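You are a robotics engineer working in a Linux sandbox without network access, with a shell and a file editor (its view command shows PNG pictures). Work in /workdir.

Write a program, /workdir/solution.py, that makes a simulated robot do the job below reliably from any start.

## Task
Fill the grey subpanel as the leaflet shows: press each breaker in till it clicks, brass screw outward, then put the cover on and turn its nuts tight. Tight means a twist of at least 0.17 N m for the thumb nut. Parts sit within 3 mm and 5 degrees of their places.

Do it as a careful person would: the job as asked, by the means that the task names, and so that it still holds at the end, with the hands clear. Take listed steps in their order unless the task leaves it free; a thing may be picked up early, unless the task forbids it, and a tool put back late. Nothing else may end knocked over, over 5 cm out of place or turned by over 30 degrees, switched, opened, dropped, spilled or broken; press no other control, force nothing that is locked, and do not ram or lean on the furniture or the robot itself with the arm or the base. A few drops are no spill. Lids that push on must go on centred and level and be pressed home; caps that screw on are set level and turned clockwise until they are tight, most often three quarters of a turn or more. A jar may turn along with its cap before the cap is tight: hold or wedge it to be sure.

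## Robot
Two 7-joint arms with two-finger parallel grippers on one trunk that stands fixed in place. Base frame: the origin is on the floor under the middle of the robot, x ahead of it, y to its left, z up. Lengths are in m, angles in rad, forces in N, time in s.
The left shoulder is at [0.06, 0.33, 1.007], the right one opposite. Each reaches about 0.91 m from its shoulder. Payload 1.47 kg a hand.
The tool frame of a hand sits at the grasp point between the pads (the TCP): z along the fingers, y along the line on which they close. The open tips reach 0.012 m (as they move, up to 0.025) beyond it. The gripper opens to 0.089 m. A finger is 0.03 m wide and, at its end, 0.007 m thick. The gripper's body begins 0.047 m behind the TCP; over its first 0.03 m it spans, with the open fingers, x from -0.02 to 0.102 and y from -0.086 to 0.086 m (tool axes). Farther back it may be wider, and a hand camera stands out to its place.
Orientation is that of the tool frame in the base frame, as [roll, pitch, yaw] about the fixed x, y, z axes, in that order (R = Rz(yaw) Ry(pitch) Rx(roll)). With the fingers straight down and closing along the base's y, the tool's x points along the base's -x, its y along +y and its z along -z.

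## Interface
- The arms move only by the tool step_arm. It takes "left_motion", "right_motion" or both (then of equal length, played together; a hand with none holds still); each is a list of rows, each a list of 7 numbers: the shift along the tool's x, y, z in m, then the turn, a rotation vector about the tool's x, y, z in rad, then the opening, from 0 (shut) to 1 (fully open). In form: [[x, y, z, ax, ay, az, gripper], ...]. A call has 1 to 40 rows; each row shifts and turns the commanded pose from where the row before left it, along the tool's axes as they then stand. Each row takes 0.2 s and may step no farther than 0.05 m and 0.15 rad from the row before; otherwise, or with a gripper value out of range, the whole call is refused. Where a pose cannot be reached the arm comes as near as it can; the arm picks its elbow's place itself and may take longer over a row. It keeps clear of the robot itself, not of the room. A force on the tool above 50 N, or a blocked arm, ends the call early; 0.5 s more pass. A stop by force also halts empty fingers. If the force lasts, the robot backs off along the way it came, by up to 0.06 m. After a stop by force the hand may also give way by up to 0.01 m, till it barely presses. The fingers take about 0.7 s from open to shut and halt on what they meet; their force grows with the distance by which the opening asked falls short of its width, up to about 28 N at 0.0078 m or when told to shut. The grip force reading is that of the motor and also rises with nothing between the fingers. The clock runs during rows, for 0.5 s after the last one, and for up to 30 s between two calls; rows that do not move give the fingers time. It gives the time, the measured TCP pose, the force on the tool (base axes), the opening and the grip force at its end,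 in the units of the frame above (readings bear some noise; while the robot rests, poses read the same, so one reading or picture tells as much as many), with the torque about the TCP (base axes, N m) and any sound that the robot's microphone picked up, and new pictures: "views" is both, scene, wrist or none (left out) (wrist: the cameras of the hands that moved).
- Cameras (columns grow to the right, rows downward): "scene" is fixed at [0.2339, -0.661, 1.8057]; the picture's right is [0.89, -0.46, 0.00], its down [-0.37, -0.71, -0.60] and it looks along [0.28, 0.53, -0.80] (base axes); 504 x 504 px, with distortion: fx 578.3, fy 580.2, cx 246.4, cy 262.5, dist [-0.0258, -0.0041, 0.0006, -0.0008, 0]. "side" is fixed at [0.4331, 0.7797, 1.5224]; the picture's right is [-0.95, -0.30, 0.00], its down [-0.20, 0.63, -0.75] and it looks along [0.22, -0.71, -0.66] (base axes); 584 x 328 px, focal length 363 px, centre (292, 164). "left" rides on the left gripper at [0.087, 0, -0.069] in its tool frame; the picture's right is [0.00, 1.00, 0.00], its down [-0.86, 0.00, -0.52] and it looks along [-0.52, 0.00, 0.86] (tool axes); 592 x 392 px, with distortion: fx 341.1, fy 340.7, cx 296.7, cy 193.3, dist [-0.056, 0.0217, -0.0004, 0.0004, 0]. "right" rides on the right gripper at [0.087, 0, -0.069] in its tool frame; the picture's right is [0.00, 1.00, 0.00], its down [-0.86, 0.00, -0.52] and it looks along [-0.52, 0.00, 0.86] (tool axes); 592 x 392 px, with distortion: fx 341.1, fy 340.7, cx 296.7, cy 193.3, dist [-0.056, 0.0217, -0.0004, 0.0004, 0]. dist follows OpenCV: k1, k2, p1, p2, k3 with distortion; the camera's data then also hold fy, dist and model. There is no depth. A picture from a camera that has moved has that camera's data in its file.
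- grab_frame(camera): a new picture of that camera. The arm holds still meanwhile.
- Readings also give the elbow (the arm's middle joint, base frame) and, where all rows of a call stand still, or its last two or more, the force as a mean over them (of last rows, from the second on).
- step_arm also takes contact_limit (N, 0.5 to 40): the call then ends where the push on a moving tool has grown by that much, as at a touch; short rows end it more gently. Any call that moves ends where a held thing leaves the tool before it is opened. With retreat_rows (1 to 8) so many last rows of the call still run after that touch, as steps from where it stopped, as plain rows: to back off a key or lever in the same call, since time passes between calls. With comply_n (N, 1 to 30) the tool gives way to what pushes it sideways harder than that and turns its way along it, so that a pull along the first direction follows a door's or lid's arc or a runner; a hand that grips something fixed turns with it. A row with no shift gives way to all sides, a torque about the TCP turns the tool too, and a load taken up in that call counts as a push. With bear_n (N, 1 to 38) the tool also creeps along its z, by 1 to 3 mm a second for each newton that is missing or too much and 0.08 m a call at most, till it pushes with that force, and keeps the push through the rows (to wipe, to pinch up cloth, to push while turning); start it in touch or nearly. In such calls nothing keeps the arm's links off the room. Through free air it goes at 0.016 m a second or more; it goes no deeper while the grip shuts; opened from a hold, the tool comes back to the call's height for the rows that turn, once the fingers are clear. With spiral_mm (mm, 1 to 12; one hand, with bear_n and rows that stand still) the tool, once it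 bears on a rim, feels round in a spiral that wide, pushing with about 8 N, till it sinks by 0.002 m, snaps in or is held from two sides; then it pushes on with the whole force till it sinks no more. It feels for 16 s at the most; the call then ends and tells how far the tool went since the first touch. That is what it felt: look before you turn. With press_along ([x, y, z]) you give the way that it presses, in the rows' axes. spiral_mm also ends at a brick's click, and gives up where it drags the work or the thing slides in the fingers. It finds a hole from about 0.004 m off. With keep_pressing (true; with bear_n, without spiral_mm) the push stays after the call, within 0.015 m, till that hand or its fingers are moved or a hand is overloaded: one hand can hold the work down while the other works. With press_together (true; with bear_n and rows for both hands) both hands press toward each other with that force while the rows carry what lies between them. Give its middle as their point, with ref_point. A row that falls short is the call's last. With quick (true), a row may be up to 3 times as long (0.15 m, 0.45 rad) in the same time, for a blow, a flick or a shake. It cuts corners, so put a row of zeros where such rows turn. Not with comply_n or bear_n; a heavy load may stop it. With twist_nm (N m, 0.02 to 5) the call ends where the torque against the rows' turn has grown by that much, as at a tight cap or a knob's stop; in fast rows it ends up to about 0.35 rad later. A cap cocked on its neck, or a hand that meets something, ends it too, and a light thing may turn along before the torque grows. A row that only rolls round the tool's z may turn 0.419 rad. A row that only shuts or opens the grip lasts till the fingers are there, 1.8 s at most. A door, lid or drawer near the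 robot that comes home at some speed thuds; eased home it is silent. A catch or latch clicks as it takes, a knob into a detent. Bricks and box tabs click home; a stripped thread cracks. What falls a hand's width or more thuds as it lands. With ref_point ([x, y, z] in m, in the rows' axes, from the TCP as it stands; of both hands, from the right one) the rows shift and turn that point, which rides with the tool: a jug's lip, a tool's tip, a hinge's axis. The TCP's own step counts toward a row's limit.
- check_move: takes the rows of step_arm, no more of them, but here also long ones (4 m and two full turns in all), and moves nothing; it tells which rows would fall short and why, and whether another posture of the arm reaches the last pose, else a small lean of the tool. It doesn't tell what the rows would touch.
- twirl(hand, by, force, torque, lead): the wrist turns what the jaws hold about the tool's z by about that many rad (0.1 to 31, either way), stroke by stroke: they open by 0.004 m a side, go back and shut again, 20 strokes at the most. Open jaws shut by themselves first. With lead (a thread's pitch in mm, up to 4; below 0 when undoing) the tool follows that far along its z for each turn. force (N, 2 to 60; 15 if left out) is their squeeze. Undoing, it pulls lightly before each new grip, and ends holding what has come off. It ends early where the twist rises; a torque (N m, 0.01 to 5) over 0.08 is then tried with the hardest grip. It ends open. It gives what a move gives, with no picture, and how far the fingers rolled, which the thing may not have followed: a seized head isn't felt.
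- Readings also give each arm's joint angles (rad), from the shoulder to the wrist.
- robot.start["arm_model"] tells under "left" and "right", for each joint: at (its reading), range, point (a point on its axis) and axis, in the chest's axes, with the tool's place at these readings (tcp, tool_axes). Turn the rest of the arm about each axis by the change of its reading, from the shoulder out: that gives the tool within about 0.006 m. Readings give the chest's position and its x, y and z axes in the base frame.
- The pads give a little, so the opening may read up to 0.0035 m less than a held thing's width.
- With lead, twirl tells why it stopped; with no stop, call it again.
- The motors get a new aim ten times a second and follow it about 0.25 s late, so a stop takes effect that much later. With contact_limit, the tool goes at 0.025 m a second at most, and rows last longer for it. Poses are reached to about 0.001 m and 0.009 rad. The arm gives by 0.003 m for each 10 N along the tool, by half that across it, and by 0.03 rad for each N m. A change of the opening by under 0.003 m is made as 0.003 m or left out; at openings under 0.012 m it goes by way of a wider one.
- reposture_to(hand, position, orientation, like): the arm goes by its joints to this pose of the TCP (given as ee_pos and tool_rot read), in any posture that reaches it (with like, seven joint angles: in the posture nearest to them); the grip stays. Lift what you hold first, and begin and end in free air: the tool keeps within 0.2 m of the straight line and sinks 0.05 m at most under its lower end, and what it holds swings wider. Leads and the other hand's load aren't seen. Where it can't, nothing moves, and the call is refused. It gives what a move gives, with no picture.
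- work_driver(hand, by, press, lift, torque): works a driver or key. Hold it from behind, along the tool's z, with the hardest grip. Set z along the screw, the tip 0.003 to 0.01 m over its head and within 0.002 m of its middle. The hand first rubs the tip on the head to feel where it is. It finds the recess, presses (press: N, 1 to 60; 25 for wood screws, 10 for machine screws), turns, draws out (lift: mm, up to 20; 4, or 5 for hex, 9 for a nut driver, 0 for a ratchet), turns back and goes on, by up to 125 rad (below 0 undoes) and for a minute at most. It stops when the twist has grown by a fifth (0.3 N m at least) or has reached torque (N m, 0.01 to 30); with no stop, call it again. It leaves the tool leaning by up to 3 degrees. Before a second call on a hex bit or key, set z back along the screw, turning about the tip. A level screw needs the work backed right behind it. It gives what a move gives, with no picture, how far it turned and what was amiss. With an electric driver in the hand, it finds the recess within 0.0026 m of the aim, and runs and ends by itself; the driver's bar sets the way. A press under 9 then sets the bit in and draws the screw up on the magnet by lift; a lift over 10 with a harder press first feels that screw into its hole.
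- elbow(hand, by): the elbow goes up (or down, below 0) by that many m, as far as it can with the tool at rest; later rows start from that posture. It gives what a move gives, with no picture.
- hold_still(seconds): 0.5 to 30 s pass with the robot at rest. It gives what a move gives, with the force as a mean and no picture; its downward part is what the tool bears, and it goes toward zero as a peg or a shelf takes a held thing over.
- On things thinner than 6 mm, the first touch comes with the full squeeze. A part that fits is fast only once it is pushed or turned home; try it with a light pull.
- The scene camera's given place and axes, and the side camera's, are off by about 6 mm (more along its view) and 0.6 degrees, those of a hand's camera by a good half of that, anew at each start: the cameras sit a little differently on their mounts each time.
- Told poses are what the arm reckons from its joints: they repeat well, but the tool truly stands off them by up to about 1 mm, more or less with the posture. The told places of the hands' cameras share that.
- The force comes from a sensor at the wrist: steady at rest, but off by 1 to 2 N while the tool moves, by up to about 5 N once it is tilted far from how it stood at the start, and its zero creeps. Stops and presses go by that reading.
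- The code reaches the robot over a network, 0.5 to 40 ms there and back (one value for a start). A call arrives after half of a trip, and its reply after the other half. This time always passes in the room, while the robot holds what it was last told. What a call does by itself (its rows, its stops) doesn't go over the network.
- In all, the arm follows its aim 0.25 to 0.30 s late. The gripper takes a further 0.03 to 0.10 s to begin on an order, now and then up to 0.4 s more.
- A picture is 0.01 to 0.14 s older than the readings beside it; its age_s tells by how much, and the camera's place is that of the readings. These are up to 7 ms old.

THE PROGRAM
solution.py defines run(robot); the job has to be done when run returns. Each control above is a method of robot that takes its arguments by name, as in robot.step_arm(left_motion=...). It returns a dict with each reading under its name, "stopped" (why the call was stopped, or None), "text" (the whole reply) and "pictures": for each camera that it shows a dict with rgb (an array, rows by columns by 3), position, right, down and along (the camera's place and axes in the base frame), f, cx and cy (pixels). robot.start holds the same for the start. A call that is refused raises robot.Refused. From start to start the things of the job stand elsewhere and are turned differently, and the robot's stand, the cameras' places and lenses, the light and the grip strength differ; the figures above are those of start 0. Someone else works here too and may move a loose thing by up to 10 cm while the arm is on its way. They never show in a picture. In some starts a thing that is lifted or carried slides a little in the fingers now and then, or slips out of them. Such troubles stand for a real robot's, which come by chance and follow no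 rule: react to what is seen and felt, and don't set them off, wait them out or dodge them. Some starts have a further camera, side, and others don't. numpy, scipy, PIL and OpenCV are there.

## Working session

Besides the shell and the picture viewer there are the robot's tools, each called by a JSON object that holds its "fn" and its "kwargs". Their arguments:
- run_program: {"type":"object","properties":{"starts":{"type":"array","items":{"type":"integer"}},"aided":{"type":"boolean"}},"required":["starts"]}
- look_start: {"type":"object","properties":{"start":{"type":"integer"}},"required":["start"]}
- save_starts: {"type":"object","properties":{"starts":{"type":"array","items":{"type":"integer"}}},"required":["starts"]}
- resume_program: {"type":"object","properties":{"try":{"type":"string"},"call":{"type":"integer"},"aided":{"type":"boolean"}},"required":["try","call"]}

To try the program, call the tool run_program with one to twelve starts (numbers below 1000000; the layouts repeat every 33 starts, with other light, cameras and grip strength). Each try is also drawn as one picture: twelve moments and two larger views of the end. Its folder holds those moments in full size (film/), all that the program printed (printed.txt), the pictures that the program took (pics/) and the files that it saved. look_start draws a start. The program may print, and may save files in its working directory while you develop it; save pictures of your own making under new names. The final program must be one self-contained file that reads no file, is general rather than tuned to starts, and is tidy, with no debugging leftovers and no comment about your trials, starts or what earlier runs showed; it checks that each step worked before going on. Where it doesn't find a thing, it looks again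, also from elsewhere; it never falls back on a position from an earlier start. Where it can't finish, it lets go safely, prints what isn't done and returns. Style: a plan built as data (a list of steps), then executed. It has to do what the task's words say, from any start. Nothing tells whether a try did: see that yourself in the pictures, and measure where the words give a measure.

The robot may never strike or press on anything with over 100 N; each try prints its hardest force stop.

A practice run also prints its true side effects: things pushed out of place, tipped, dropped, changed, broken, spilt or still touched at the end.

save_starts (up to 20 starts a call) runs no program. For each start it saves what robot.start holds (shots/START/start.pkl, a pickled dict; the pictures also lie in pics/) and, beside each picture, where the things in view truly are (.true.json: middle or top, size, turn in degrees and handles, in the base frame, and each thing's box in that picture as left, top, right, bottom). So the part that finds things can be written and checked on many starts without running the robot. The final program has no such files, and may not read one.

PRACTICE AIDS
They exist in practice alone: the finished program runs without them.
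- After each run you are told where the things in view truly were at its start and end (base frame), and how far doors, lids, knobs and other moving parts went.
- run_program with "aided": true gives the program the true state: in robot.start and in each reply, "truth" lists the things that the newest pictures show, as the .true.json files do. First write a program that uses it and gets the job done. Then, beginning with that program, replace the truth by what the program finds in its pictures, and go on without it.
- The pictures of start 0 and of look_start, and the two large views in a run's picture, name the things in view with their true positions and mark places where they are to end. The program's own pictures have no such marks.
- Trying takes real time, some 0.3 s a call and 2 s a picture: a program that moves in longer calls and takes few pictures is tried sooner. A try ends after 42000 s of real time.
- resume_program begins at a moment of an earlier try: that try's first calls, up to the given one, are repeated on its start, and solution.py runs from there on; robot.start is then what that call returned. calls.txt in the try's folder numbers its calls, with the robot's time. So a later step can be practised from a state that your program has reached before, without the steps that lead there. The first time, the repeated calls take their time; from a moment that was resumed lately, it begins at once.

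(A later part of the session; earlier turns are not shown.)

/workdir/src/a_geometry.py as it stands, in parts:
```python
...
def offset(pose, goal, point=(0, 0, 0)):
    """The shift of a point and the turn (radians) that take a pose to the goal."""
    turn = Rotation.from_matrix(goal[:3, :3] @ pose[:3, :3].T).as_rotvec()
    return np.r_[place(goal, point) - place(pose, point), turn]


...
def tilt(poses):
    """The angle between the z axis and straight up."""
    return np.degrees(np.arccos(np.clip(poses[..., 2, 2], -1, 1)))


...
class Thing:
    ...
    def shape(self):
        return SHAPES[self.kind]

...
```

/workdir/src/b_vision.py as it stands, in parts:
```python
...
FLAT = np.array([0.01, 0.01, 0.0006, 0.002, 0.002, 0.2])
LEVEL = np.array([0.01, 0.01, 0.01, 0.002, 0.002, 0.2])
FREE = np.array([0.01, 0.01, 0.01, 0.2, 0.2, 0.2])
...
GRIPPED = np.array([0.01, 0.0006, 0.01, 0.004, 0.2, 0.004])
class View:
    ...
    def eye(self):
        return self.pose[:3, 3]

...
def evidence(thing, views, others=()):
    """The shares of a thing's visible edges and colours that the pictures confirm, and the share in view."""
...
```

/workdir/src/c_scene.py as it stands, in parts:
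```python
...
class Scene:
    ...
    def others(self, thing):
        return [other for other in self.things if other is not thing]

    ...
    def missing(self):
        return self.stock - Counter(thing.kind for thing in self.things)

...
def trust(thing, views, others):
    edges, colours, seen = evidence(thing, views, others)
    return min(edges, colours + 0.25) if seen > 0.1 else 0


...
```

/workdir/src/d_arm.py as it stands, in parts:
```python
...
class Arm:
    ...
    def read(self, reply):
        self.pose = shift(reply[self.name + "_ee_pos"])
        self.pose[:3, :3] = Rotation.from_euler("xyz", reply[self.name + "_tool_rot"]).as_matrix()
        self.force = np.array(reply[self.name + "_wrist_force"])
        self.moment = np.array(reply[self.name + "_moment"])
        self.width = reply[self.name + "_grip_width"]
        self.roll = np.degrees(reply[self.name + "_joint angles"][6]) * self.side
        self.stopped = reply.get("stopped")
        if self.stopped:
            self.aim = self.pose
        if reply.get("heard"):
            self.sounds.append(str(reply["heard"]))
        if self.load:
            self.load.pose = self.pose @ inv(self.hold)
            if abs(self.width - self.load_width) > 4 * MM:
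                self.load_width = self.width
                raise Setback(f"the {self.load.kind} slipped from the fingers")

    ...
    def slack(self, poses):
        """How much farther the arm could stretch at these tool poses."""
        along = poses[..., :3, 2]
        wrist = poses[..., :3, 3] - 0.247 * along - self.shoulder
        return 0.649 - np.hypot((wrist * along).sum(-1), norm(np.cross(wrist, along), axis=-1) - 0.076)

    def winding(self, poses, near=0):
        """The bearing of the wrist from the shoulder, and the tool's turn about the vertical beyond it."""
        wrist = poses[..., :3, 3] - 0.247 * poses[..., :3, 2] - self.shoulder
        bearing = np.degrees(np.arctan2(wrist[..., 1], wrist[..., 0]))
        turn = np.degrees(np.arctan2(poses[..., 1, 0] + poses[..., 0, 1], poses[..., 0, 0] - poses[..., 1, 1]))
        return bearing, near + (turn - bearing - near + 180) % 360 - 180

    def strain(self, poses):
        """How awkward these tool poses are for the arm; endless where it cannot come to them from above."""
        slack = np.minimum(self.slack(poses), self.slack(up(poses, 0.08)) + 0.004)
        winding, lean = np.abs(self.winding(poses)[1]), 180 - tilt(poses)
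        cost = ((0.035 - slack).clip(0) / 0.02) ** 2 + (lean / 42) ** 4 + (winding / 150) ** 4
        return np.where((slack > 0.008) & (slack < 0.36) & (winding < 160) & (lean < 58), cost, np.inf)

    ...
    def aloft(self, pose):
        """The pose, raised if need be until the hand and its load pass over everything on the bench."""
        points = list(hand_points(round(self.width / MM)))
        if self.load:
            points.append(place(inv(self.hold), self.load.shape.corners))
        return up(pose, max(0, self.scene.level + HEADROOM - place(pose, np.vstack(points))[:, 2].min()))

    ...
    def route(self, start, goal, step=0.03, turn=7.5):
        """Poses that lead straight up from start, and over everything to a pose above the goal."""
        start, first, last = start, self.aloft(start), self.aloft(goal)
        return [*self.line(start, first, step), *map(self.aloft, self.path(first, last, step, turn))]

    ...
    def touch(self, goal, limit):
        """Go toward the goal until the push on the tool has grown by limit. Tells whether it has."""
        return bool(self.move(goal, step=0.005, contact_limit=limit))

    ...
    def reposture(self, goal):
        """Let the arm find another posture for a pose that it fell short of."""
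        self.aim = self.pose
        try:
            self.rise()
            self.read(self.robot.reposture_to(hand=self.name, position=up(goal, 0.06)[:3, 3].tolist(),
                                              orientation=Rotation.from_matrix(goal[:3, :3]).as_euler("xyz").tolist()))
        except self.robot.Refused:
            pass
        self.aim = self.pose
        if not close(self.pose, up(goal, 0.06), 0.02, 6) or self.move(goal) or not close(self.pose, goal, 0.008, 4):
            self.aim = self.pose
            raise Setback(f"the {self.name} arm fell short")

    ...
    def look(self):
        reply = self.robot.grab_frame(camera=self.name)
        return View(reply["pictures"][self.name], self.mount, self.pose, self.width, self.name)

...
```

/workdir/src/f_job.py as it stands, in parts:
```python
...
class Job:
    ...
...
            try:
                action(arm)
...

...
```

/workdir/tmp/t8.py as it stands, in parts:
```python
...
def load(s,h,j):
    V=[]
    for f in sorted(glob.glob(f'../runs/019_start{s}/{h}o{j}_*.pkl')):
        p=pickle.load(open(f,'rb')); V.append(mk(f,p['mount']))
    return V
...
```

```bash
           ("white", FAR, 5), ("white", NEAR, 6)]

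PLAN = [Step("find the panel", "find_panel"),
        Step("find the parts", "find_parts"),
        *(breaker_step(*entry) for entry in LEAFLET),
        Step("put the cover on", "fit_cover", "cover", shift(0, 0, RIM * MM)),
        *(Step(f"turn nut {k + 1} tight", "fit_nut", "nut", shift((stud + (RIM + COVER_THICK) * Z) * MM))
          for k, stud in enumerate(STUDS))]


class Job:
    def __init__(self, robot):
        self.scene = Scene(Counter(step.kind for step in PLAN if step.kind))
        self.arms = [Arm(robot, name, self.scene) for name in ("left", "right")]
        self.planner = Planner(self.scene, self.arms)
        self.arm, self.focus, self.attempt = None, None, 0

    def carry_out(self, step):
        """Try a step until it has worked. Tells whether it has."""
        for self.attempt in range(ATTEMPTS):
            self.planner.doubt = 0.7 * max(0, self.attempt - 1)
            try:
                if self.attempt and step.kind:
                    self.recover()
                getattr(self, step.action)(step)
                return True
            except Setback as setback:
                print(f"{step.words}: {setback}")
        return False

    def finish(self):
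        """Set down whatever is still held and take the hands clear."""
        for arm, action in itertools.product(self.arms, (self.empty, self.empty, lambda arm: arm.travel(arm.park))):
            try:
                action(arm)
            except Setback as setback:
                print(f"clearing up: {setback}")

    def use(self, arm):
        """Work with this arm from now on, the other one out of its way."""
        if self.arm not in (None, arm):
            self.arm.travel(self.arm.park)
        self.arm = arm
        return arm

    # Looking

    def elsewhere(self, spread):
        """An offset that makes each new attempt look from somewhere else."""
        return self.planner.chance.uniform(-1, 1, np.shape(spread)) * spread * (self.attempt > 1)

    def overview(self, arm):
        self.use(arm)
        return [arm.look_at(np.array([x, y * arm.side, self.scene.level]) + self.elsewhere([0.03, 0.05, 0]),
                            turn + self.elsewhere(30), lean, distance) for (x, y), turn, lean, distance in OVERVIEW]

    def look_round(self, arm, point, angles):
        return [arm.look_at(point, turn + self.elsewhere(15), lean, 0.25) for turn, lean in angles]

    def find_panel(self, step):
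        self.views = []
        for arm in self.arms:
            arm.mount[:] = np.eye(4)
            views = self.overview(arm)
            if arm is self.arms[0]:
                self.scene.find_panel(views)
            self.scene.calibrate(views[2:] + self.look_round(arm, self.scene.panel.pose[:3, 3], ROUND_PANEL))
            self.views += views

    def find_parts(self, step):
        if self.attempt:
            self.views = [view for arm in self.arms for view in self.overview(arm)]
        self.scene.discover(self.views, BENCH, thorough=self.attempt > 2)
        if self.scene.missing():
            raise Setback(f"not yet seen: {dict(self.scene.missing())}")
        self.planner.note_worktop()

    def recover(self):
        """Empty the hands and see how things now lie: where the setback was, and if need be everywhere."""
        for arm in self.arms:
            self.empty(arm)
        if self.focus is not None:
            views = self.look_round(self.arm, self.focus, ROUND_THING)
            self.scene.review(views)
            self.scene.discover(views, BENCH[norm(BENCH - self.focus[:2], axis=1) < 0.15], thorough=True)
        if self.scene.missing() or self.attempt % 3 == 0:
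            views = [view for arm in sorted(self.arms, key=lambda a: a is not self.arm) for view in self.overview(arm)]
            self.scene.review(views)
            self.scene.discover(views, BENCH, thorough=True)

    # Carrying

    def seat(self, step):
        return self.scene.panel.pose @ step.seat

    def seated(self, step, distance, degrees):
        """The loose thing of a step's kind that sits on its seat, if any."""
        for thing in self.scene.loose(step.kind):
            miss = offset(thing.pose, self.seat(step), thing.shape.centre)
            if thing.shape.round:
                miss[[2, 5]] = max(0, -miss[2] - (STUD_TOP - RIM) * MM), 0
            if norm(miss[:3]) < distance and norm(miss[3:]) < np.radians(degrees):
                return thing
        return None

    def pick(self, hop):
        arm, thing, hold = self.use(hop.arm), hop.thing, hop.grasp["hold"].copy()
        self.focus = thing.centre
        planned = {other: other.pose for other in self.scene.loose() if norm(other.centre - thing.centre) < 0.1}
        arm.travel(thing.pose @ hold, hop.grasp["opening"])
        if (arm.pose - thing.pose @ hold)[2, 3] > 0.07 and arm.touch(up(thing.pose @ hold, 0.06), 6):
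            raise Setback("the hand met something")
        view = arm.look()
        if not self.scene.follow(thing, [view], FLAT):
            self.scene.forget(thing)
        self.scene.review([view])
        if any(other not in self.scene.things or norm(place(pose, other.shape.centre) - other.centre) > 0.005
               or (not other.shape.round and not close(pose, other.pose, 0.01, 5)) for other, pose in planned.items()):
            raise Setback("things do not lie as they did")
        if thing.shape.round:
            thing.pose = shift(thing.centre - place(planned[thing], thing.shape.centre)) @ planned[thing]
        goal = thing.pose @ hold
        arm.settle(up(goal, (arm.pose - goal)[2, 3]), 0.8 * MM)
        if arm.touch(goal, 4):
            if (arm.pose - goal)[2, 3] > 0.003:
                raise Setback("the fingers met something")
            arm.move(up(arm.pose, 1.5 * MM))
        arm.grip(0)
        if not -0.004 < arm.width - hop.grasp["width"] < 0.002:
            self.scene.forget(thing)
            raise Setback(f"the fingers did not close on the {thing.kind}")
        arm.take(thing, hold @ shift(place(inv(goal), arm.pose[:3, 3]) * [1, 0, 1]))
        if arm.move(up(arm.aim, 0.03), step=0.008):
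            raise Setback(f"the {thing.kind} did not come up")

    def inspect(self, arm, view):
        """See how the load now sits between the fingers."""
        if self.scene.follow(arm.load, [view], GRIPPED, arm.pose[:3, :3]):
            arm.hold = inv(arm.load.pose) @ arm.pose

    def let_go(self, arm):
        thing = arm.release()
        arm.grip(arm.width + LET_GO)
        arm.rise()
        return thing

    def set_down(self, arm, goal):
        self.focus = place(goal, arm.load.shape.centre)
        arm.travel(goal @ arm.hold)
        view = arm.look()
        self.inspect(arm, view)
        self.scene.review([view])
        arm.settle(arm.aloft(goal @ arm.hold), MM)
        if arm.touch(up(goal @ arm.hold, -0.006), 3 + 4 * (arm.load.kind == "cover")):
            if (arm.load.pose - goal)[2, 3] > 0.03:
                raise Setback(f"something is in the way of the {arm.load.kind}")
        thing = self.let_go(arm)
        thing.pose = goal
        if not self.scene.follow(thing, [arm.look()]):
            self.scene.forget(thing)
            raise Setback(f"the {thing.kind} did not stay where it was put")

    def empty(self, arm):
        if arm.load and arm.width > 0.003:
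            self.set_down(arm, self.planner.resting_place(arm))
        elif arm.load:
            thing = arm.release()
            self.focus = np.r_[thing.centre[:2], self.scene.level + 0.03]
            self.scene.forget(thing)
        elif arm.opening == 0 and arm.width > 0.003:
            arm.grip(arm.width + LET_GO)

    def fetch(self, step):
        """Get a thing for a step into a hand that can take it to its seat. Gives the arm and that seat."""
        for _ in range(6):
            strays = [thing for thing in self.scene.loose() if self.scene.on_panel(thing)]
            things = strays[:1] or self.scene.loose(step.kind)
            if not things:
                raise Setback(f"no {step.kind} is to be seen")
            turns = range(0, 360, 15) if things[0].shape.round else [0]
            seats = [self.seat(step) @ spin(Z, turn) for turn in turns if things[0].kind == step.kind]
            hop = self.planner.next_hop(things, seats, FITS[step.kind].drop)
            seat = inv(self.scene.panel.pose) @ hop.goal
            self.pick(hop)
            if hop.final:
                return hop.arm, seat
            self.set_down(hop.arm, hop.goal)
        raise Setback(f"the {step.kind} will not come to hand")

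    def lower(self, arm, seat):
        """Bring the load down onto a seat of the panel, lining it up at each gate and after each snag."""
        thing, fit, snags = arm.load, FITS[arm.load.kind], 0
        self.focus = place(self.scene.panel.pose @ seat, thing.shape.centre)
        arm.travel(self.scene.panel.pose @ seat @ arm.hold)
        for _ in range(16):
            view = arm.look()
            self.inspect(arm, view)
            self.scene.sight_panel(view)
            goal = self.scene.panel.pose @ shift(*FEELING[snags], 0) @ seat
            if thing.shape.round:
                goal = goal @ spin(Z, np.degrees(offset(goal, thing.pose)[5]))
            goal = goal @ arm.hold
            height = (arm.pose - goal)[2, 3]
            floor = MARGIN - self.planner.terrain(thing).room(goal[None], arm.width + LET_GO)[0]
            if floor > fit.drop + 0.006:
                raise Setback(f"the fingers have no room to put the {thing.kind} down")
            arm.settle(up(goal, height), fit.within, place(inv(arm.hold), thing.shape.corners))
            if floor > fit.home and height < floor + 0.003:
                return
            below = [gate for gate in fit.gates if floor + 0.004 < gate < height - 0.004]
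            gate = max(below, default=floor if floor > fit.home else -0.006)
            touched = arm.touch(up(goal, gate), fit.push)
            if (arm.pose - goal)[2, 3] < max(fit.home, floor + 0.002 * touched - 0.004 * (not touched)):
                return
            if touched:
                snags += 1
                if snags == len(FEELING):
                    break
                arm.move(up(arm.pose, 0.005))
        raise Setback(f"the {thing.kind} does not go down onto its seat")

    def bring(self, step, distance, degrees):
        """See to it that a thing sits on a step's seat, and give that thing."""
        if not self.seated(step, distance, degrees):
            arm, seat = self.fetch(step)
            self.lower(arm, seat)
            thing = self.let_go(arm)
            thing.pose = up(thing.pose, 0 if thing.shape.round else (self.seat(step) - thing.pose)[2, 3])
            view = arm.look()
            self.scene.sight_panel(view)
            if not self.scene.follow(thing, [view], FREE) or not self.seated(step, distance, degrees):
                self.scene.forget(thing)
                raise Setback(f"the {thing.kind} does not sit on its seat")
        return self.seated(step, distance, degrees)

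    # The steps

    def fit_breaker(self, step):
        thing = self.bring(step, 0.003, 3.5)
        thing.pose = self.seat(step)
        arm, hold = self.planner.pressing(thing, sorted(self.arms, key=lambda arm: arm is not self.arm))
        self.use(arm).travel(self.seat(step) @ hold, 0)
        self.scene.sight_panel(arm.look())
        goal = self.seat(step) @ hold
        arm.move(up(goal, 0.012))
        arm.settle(up(goal, 0.012), 0.7 * MM)
        rest, arm.sounds = arm.force, []
        if not arm.touch(up(goal, -0.008), 3) or abs(arm.pose - goal)[2, 3] > 0.004:
            self.scene.forget(thing)
            raise Setback("the fingers did not find the breaker where it should be")
        start, outward = arm.aim, (goal[:3, 3] - arm.shoulder) * [1, 1, 0]
        for _ in range(14):
            push = arm.force - rest
            if "snap" in " ".join(arm.sounds) or push[2] > 45:
                break
            deeper = min(0.005, (47.5 - push[2]) / 1300) * (Z + 0.2 * outward / norm(outward))
            if arm.follow([shift(push * [0.0002, 0.0002, 0] - deeper) @ arm.aim]):
                break
        arm.move(up(start, 0.01), step=0.01)
        if "snap" not in " ".join(arm.sounds):
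            self.scene.forget(thing)
            raise Setback("the breaker did not click")
        thing.pose, thing.fitted = up(self.seat(step), -1.1 * MM), True

    def fit_cover(self, step):
        cover = self.bring(step, 0.002, 1)
        cover.pose, cover.fitted = self.seat(step), True

    def fit_nut(self, step):
        nut = self.bring(step, 0.003, 15)
        arm, hold, sweep = self.planner.strokes(nut, self.seat(step))
        self.use(arm).travel(self.seat(step) @ spin(Z, sweep[len(sweep) // 2]) @ hold, 0.036)
        self.scene.sight_panel(arm.look())
        seat = self.seat(step)
        arm.travel(seat @ spin(Z, sweep[0]) @ hold)
        if arm.touch(up(seat @ spin(Z, sweep[0]) @ hold, 0.001), 5):
            raise Setback("the fingers met something")
        turned, stalls = 0, 0
        while stalls < 2 and turned < 10 * 360:
            angle, stalled = self.stroke(arm, seat, hold, sweep)
            turned, stalls = turned + angle, (stalls + 1) * stalled
        arm.rise()
        view = arm.look()
        self.scene.sight_panel(view)
        nut.pose = self.seat(step)
        if stalls < 2 or not self.scene.follow(nut, [view], LEVEL) or norm((nut.pose - self.seat(step))[:3, 3]) > 0.003:
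            self.scene.forget(nut)
            raise Setback("the nut is not down tight")
        nut.fitted = True

    def stroke(self, arm, seat, hold, sweep):
        """Grip a nut, turn it clockwise, let go and turn back. Gives the angle, and whether it stalled."""
        def arc(turns, sink):
            return [up(seat, 0.001 - sink * k / len(turns)) @ spin(Z, turn) @ hold for k, turn in enumerate(turns)]

        arm.settle(arc(sweep[:1], 0)[0], 0.8 * MM)
        arm.grip(0)
        if abs(arm.width - 0.021) > 0.003:
            raise Setback("the nut is not between the fingers")
        turns = np.linspace(sweep[0], sweep[-1], int((sweep[0] - sweep[-1]) / 8.4) + 2)
        stalled = bool(arm.follow(arc(turns, 0.0015)[1:], twist_nm=TIGHT))
        reached = min(turns, key=lambda turn: norm(offset(arm.pose, seat @ spin(Z, turn) @ hold)[3:]))
        arm.grip(0.034)
        arm.follow(arc(np.linspace(reached, sweep[0], int((sweep[0] - reached) / 22) + 2), 0), still=1, quick=True)
        return sweep[0] - reached, stalled


def run(robot):
    job = Job(robot)
    undone = list(itertools.dropwhile(job.carry_out, PLAN))
    job.finish()
    print("Not done: " + "; ".join(step.words for step in undone) if undone else "The subpanel is filled and closed.")
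EOF
cat > build.sh <<'EOF'
#!/bin/bash
# usage: build.sh [dev files...]
cd /workdir; cat src/[a-z]_*.py "$@" > solution.py; python -m py_compile solution.py
EOF
chmod +x build.sh; ./build.sh
cat > tmp/p1.py <<'EOF'
import sys,pickle,time
sys.path.insert(0,'/workdir'); from solution import *
np.set_printoptions(precision=2,suppress=True,linewidth=170)
class R:
    start=pickle.load(open('/workdir/shots/0/start.pkl','rb')); Refused=RuntimeError
    def check_move(s,**k): return {}
for s in map(int,sys.argv[1:]):
    J=Job(R()); S=J.scene; S.things=[Thing(*t) for t in pickle.load(open(f'/workdir/tmp/things{s}.pkl','rb'))]; S.panel=S.things[0]; S.panel.fitted=True; J.planner.note_worktop(); out=[]
    for st in PLAN[2:]:
        for i in range(5):
            t0=time.time(); turns=range(0,360,15) if st.kind=='nut' else [0]
            h=J.planner.next_hop(S.loose(st.kind),[J.seat(st)@spin(Z,a) for a in turns],FITS[st.kind].drop); T=h.thing.pose@h.grasp['hold']; G=h.goal@h.grasp['hold']
            out.append('%s %s %s c%.1f w%.0f/%.0f lean%.0f wind%.0f>%.0f slack%.0f>%.0f %.0fs'%(h.thing.kind,h.arm.name[0],'F' if h.final else 'stage%s'%h.goal[:2,3],h.cost,h.grasp['width']*1e3,h.grasp['opening']*1e3,180-tilt(T),h.arm.winding(T)[1],h.arm.winding(G)[1],h.arm.slack(T)*1e3,h.arm.slack(G)*1e3,time.time()-t0))
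            h.thing.pose=h.goal
            if h.final: h.thing.fitted=True; break
        if st.kind in POLES:
            a,hold=J.planner.pressing(h.thing,[h.arm]+[a for a in J.arms if a is not h.arm]); G=h.goal@hold; out[-1]+=' press %s x%.0f lean%.0f wind%.0f'%(a.name[0],place(hold,[-.015,0,.025])[0]*1e3,180-tilt(G),a.winding(G)[1])
        if st.kind=='nut':
            a,hold,sw=J.planner.strokes(h.thing,J.seat(st)); out[-1]+=' strokes %s lean%.0f %.0f..%.0f'%(a.name[0],180-tilt(hold),sw[0],sw[-1])
    print(s,len(out),'hops'); print('\n'.join(out if len(sys.argv)==2 else [o for o in out if 'stage' in o]))
EOF
python tmp/p1.py 200
```

```text
200 18 hops
main l F c1.2 w50/59 lean0 wind-6>24 slack185>48 0s press l x-2 lean12 wind4
double l F c2.4 w50/59 lean20 wind-24>-152 slack99>38 1s press l x-6 lean30 wind30
double l F c5.0 w50/59 lean30 wind18>-143 slack45>15 0s press l x-6 lean36 wind2
red r F c2.7 w25/34 lean25 wind-7>147 slack61>31 1s press r x-6 lean36 wind2
red r F c2.6 w25/34 lean15 wind-2>156 slack100>39 1s press r x-6 lean33 wind-14
red r F c0.6 w25/34 lean15 wind12>-31 slack36>86 1s press r x-2 lean12 wind2
red r F c2.5 w25/34 lean35 wind4>-37 slack94>130 0s press r x-2 lean12 wind1
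blue r F c3.7 w25/34 lean30 wind-19>145 slack88>27 1s press r x-6 lean36 wind-0
blue r F c0.6 w25/34 lean0 wind8>-22 slack182>59 1s press r x-2 lean12 wind-2
blue r F c1.5 w25/34 lean5 wind2>-27 slack49>59 1s press r x-2 lean12 wind4
blue r F c1.4 w25/34 lean5 wind-7>-19 slack47>46 0s press r x-2 lean12 wind0
white r F c2.6 w25/34 lean20 wind6>154 slack115>47 1s press r x-6 lean33 wind-16
white r F c1.5 w25/34 lean0 wind31>-24 slack83>49 0s press r x-2 lean12 wind-4
cover l F c3.1 w12/32 lean25 wind-97>-70 slack11>25 0s
nut r F c0.5 w22/36 lean5 wind-15>-4 slack177>152 2s strokes r lean10 120..-80
nut l F c0.5 w22/36 lean5 wind29>-3 slack170>138 1s strokes l lean10 76..-124
nut r F c0.7 w22/36 lean20 wind-15>1 slack149>35 1s strokes r lean37 73..-42
nut l F c0.8 w22/36 lean25 wind7>2 slack197>43 0s strokes l lean37 34..-71
```

```bash
cd /workdir; python - <<'EOF'
s=open('src/d_arm.py').read()
s=s.replace('''        cost = ((0.035 - slack).clip(0) / 0.02) ** 2 + (lean / 42) ** 4 + (winding / 150) ** 4
''','''        poor_view = ((poses[..., 2, 0] - 0.4) / 0.3) ** 2
        cost = ((0.035 - slack).clip(0) / 0.02) ** 2 + (lean / 46) ** 6 + (winding / 150) ** 4 + poor_view
''')
s=s.replace("        start, first, last = start, self.aloft(start), self.aloft(goal)\n","        first, last = self.aloft(start), self.aloft(goal)\n")
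open('src/d_arm.py','w').write(s)
EOF
cat > dev/log.py <<'EOF'


# ======== development logging (not part of the program)
import pickle, sys, os, time, traceback
np.set_printoptions(precision=1, suppress=True, linewidth=200)
U = np.array([1000, 1000, 1000, 57.3, 57.3, 57.3])
D = dict(clock=0, n=0, truth=None, t0=time.time(), calls=0, job=None)
def L(*a): print('%5.0f c%d' % (D['clock'], D['calls']), *a)
def wrap(cls, name):
    def deco(f):
        old = getattr(cls, name); setattr(cls, name, lambda self, *a, **k: f(old, self, *a, **k))
    return deco
class Spy:
    def __init__(s, r): s.r = r; s.start = r.start; s.Refused = r.Refused
    def __getattr__(s, n):
        def call(**k):
            D['calls'] += 1
            try: o = getattr(s.r, n)(**k)
            except s.r.Refused as e: L('   REFUSED', n, str(e)[:200]); raise
            D['clock'] = o.get('clock', D['clock']); D['truth'] = o.get('truth', D['truth']); D['last'] = o
            if n == 'check_move' and 'short' in o['text'] and any('short' in q for q in o): L('   check', o['text'][:170])
            if n == 'reposture_to': L('   REPOSTURE', o.get('stopped'))
            if o.get('heard') or (o.get('stopped') and not k.get('contact_limit') and not k.get('twist_nm')) or 'left the' in str(o.get('stopped')): L('   !', o.get('heard') or '', str(o.get('stopped') or '')[:110])
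            return o
        return call
def vs_truth(t):
    c = [u for u in D['truth'] or [] if t.kind in u['name']]
    if not c: return ''
    u = min(c, key=lambda u: norm(u['centre'] - t.centre)); return 'truth%s tilt %s' % ((u['centre'] - t.centre) * 1000, u['tilt'])
@wrap(Arm, 'look')
def _(old, a):
    v = old(a); D['n'] += 1; p = dict(D['last']['pictures'][a.name]); cv2.imwrite('v%03d.png' % D['n'], np.asarray(p.pop('rgb'))[..., ::-1])
    p.update(tool=a.pose, width=a.width, truth=D['last'].get('truth'), mount=a.mount.copy(), camera=a.name, datums=a.scene.datums, level=a.scene.level, hold=a.hold, calls=D['calls'], things=[(t.kind, t.pose, t.fitted, t.held) for t in a.scene.things])
    pickle.dump(p, open('v%03d.pkl' % D['n'], 'wb')); return v
@wrap(Job, 'carry_out')
def _(old, j, step):
    L('STEP', step.words, 'real %.0f' % (time.time() - D['t0'])); D['step'] = step
    pickle.dump(dict(index=PLAN.index(step), things=[(t.kind, t.pose, t.fitted) for t in j.scene.things], datums=j.scene.datums, level=j.scene.level, mounts=[a.mount for a in j.arms], worktop=j.planner.worktop, battens=j.planner.battens and j.planner.battens.pose, arm=j.arm and j.arm.name), open('state%d.pkl' % D['calls'], 'wb'))
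    return old(j, step)
@wrap(Job, 'recover')
def _(old, j):
    L(' RECOVER', j.attempt, 'v%d' % D['n']); old(j); L(' recovered; missing', dict(j.scene.missing()))
@wrap(Scene, 'calibrate')
def _(old, s, views):
    try: old(s, views)
    finally: L(' calib', offset(np.eye(4), s.panel.pose) * U, offset(np.eye(4), views[0].mount) * U, '%.2f' % evidence(s.panel, views)[0])
@wrap(Scene, 'admit')
def _(old, s, g, views, give, least):
    n = len(s.things); old(s, g, views, give, least)
    if len(s.things) > n and D['step'].kind: t = s.things[-1]; L('  found', t.kind, t.centre * 1000, 'tilt %.0f trust %.2f' % (tilt(t.pose), trust(t, views, s.others(t))), vs_truth(t))
@wrap(Scene, 'forget')
def _(old, s, t): L('  forget', t.kind, t.centre * 1000, vs_truth(t)); old(s, t)
@wrap(Scene, 'follow')
def _(old, s, t, views, give=FLAT, axes=np.eye(3)):
    p = t.pose; r = old(s, t, views, give, axes); name = {id(FLAT): 'flat', id(FREE): 'free', id(GRIPPED): 'hand', id(LEVEL): 'level'}.get(id(give), 'other')
    x = ''
    if name in ('free', 'level') and D['step'].kind: x = 'seat%s' % (offset(np.eye(4), inv(s.panel.pose @ D['step'].seat) @ t.pose) * U)
    L('  v%d follow' % D['n'], name, t.kind, 'ok' if r else 'FAILED', offset(p, t.pose, t.shape.centre) * U, 'e%.2f c%.2f s%.2f' % evidence(t, views, s.others(t)), x, vs_truth(t)); return r
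@wrap(Scene, 'sight_panel')
def _(old, s, v):
    old(s, v); L('  v%d panel' % D['n'], offset(s.datums[v.camera], s.panel.pose) * U, 'e%.2f' % evidence(s.panel, [v], s.things)[0])
@wrap(Job, 'pick')
def _(old, j, h):
    T = h.thing.pose @ h.grasp['hold']; G = h.goal @ h.grasp['hold']
    L(' HOP', h.thing.kind, h.thing.centre * 1000, 'tilt %.0f' % tilt(h.thing.pose), h.arm.name, 'final' if h.final else 'stage %s tilt %.0f' % (h.goal[:2, 3] * 1000, tilt(h.goal)), 'c%.1f w%.0f/%.0f lean %.0f>%.0f wind %.0f>%.0f slack %.0f>%.0f' % (h.cost, h.grasp['width'] * 1e3, h.grasp['opening'] * 1e3, 180 - tilt(T), 180 - tilt(G), h.arm.winding(T)[1], h.arm.winding(G)[1], h.arm.slack(T) * 1e3, h.arm.slack(G) * 1e3))
    old(j, h)
@wrap(Arm, 'touch')
def _(old, a, goal, limit):
    r = old(a, goal, limit); x = ''
    if a.load and D['step'].kind: x = 'seat%s' % (offset(np.eye(4), inv(a.scene.panel.pose @ D['step'].seat) @ a.load.pose) * U)
    L('  touch', 'HIT' if r else 'free', (a.pose - goal)[:3, 3] * 1000, 'F', a.force, x); return r
@wrap(Job, 'let_go')
def _(old, j, a):
    L('  let go seat', offset(np.eye(4), inv(a.scene.panel.pose @ D['step'].seat) @ a.load.pose) * U, 'F', a.force); return old(j, a)
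@wrap(Arm, 'read')
def _(old, a, o):
    if 'snap' in str(o.get('heard')): L('  snap after F', a.force, 'now', np.array(o[a.name + '_wrist_force']))
    if D.get('twist') and o.get('stopped'): L('   twist stop', o['stopped'][:90], 'M', np.round(o[a.name + '_moment'], 3).tolist(), 'F', np.array(o[a.name + '_wrist_force']))
    old(a, o)
@wrap(Job, 'stroke')
def _(old, j, a, *args):
    D['twist'] = True; r = old(j, a, *args); D['twist'] = False; L('  stroke %.0f' % r[0], r[1]); return r
def run(robot):
    sys.stdout = open('log.txt', 'w', buffering=1)
    try:
        job = Job(Spy(robot)); D['job'] = job; plan = globals().get('prepare', lambda j: PLAN)(job)
        undone = list(itertools.dropwhile(job.carry_out, plan)); job.finish()
        L('END', [s.words for s in undone], 'real %.0f' % (time.time() - D['t0']))
    except Exception:
        traceback.print_exc(file=sys.stdout); undone = ['crash']
    sys.stdout = sys.__stdout__; print('undone', len(undone))
EOF
./build.sh; python tmp/p1.py 200 | cut -c1-130; python tmp/p1.py 201 202 203 204 205| cut -c1-130; ./build.sh dev/log.py
```

```text
200 21 hops
main l F c1.3 w50/59 lean25 wind-7>28 slack288>143 0s press l x-2 lean24 wind4
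double l F c2.5 w50/59 lean25 wind157>29 slack83>50 1s press l x-6 lean30 wind30
double l stage[0.58 0.17] c4.6 w50/59 lean25 wind28>-73 slack275>225 2s
double r F c1.3 w50/59 lean25 wind64>-22 slack59>89 0s press r x-6 lean30 wind-23
red r stage[ 0.56 -0.17] c4.3 w25/34 lean25 wind-2>80 slack276>232 3s
red l F c1.5 w25/34 lean25 wind-56>26 slack83>68 1s press l x-6 lean27 wind26
red r F c6.6 w76/86 lean30 wind-111>78 slack152>16 1s press r x-6 lean30 wind-26
red r F c0.6 w25/34 lean25 wind4>-33 slack68>120 1s press r x-2 lean24 wind3
red r F c2.6 w25/34 lean35 wind14>-37 slack100>130 0s press r x-2 lean24 wind1
blue r stage[ 0.55 -0.14] c4.4 w25/34 lean25 wind-9>59 slack174>262 3s
blue l F c1.6 w25/34 lean25 wind-76>24 slack77>79 1s press l x-6 lean30 wind25
blue r F c0.6 w25/34 lean25 wind10>-26 slack286>157 1s press r x-2 lean24 wind-2
blue r F c2.5 w25/34 lean35 wind2>-32 slack156>157 1s press r x-2 lean24 wind5
blue r F c2.5 w25/34 lean35 wind-32>-25 slack338>192 0s press r x-2 lean24 wind0
white r F c4.4 w25/34 lean15 wind-152>-25 slack22>28 1s press r x-6 lean30 wind-28
white r F c2.5 w25/34 lean35 wind10>-30 slack338>170 0s press r x-2 lean24 wind-5
cover l F c2.9 w12/32 lean25 wind-97>-70 slack11>25 0s
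nut r F c0.6 w22/36 lean25 wind1>14 slack209>234 2s strokes r lean10 120..-80
nut r F c0.6 w22/36 lean25 wind-2>9 slack271>120 1s strokes l lean10 76..-124
nut r F c0.6 w22/36 lean25 wind-16>18 slack166>50 1s strokes r lean37 73..-42
nut l F c0.6 w22/36 lean25 wind-6>2 slack242>43 0s strokes l lean37 34..-71
201 22 hops
double l stage[0.59 0.18] c4.9 w50/59 lean25 wind0>-75 slack296>215 2s
red r stage[ 0.7  -0.33] c4.7 w25/34 lean25 wind6>98 slack185>77 3s
blue r stage[ 0.55 -0.21] c4.3 w25/34 lean25 wind-7>69 slack318>267 3s
white r stage[ 0.55 -0.2 ] c4.4 w25/34 lean25 wind7>74 slack325>262 3s
202 23 hops
double l stage[0.58 0.19] c4.6 w50/59 lean25 wind7>-79 slack289>216 3s
double l stage[0.57 0.2 ] c4.8 w50/59 lean25 wind-24>-74 slack310>239 1s
red r stage[0.56 0.14] c4.7 w25/34 lean25 wind1>48 slack154>111 3s
blue r stage[ 0.55 -0.24] c4.3 w25/34 lean25 wind9>82 slack276>257 3s
white r stage[ 0.57 -0.21] c4.5 w25/34 lean25 wind9>76 slack164>238 2s
203 22 hops
double l stage[0.56 0.18] c4.6 w50/59 lean25 wind20>-72 slack300>242 2s
double l stage[0.58 0.18] c4.8 w50/59 lean25 wind14>-70 slack283>228 1s
red r stage[0.56 0.14] c4.7 w25/34 lean25 wind-21>69 slack120>82 3s
blue r stage[ 0.56 -0.2 ] c4.3 w25/34 lean25 wind-2>74 slack299>246 3s
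204 21 hops
double l stage[0.58 0.19] c4.6 w50/59 lean25 wind-21>-76 slack292>225 3s
double l stage[0.57 0.2 ] c4.8 w50/59 lean25 wind6>-71 slack296>243 1s
blue r stage[ 0.57 -0.18] c4.4 w25/34 lean25 wind-14>80 slack127>224 3s
205 27 hops
double l stage[0.57 0.2 ] c4.7 w50/59 lean25 wind0>-80 slack292>227 2s
double l stage[0.57 0.2 ] c4.8 w50/59 lean25 wind-10>-77 slack301>233 1s
red r stage[0.56 0.16] c4.7 w25/34 lean25 wind8>65 slack173>75 3s
blue r stage[ 0.57 -0.23] c4.4 w25/34 lean25 wind-12>92 slack154>211 3s
white r stage[ 0.73 -0.39] c4.6 w25/34 lean25 wind9>-97 slack130>44 2s
cover l stage[0.77 0.3 ] c26.0 w12/32 lean20 wind-95>-95 slack12>12 0s
cover l stage[0.77 0.3 ] c26.0 w12/32 lean20 wind-95>-95 slack12>12 0s
cover l stage[0.77 0.3 ] c26.0 w12/32 lean20 wind-95>-95 slack12>12 0s
cover l stage[0.77 0.3 ] c26.0 w12/32 lean20 wind-95>-95 slack12>12 0s
cover l stage[0.77 0.3 ] c26.0 w12/32 lean20 wind-95>-95 slack12>12 0s
```

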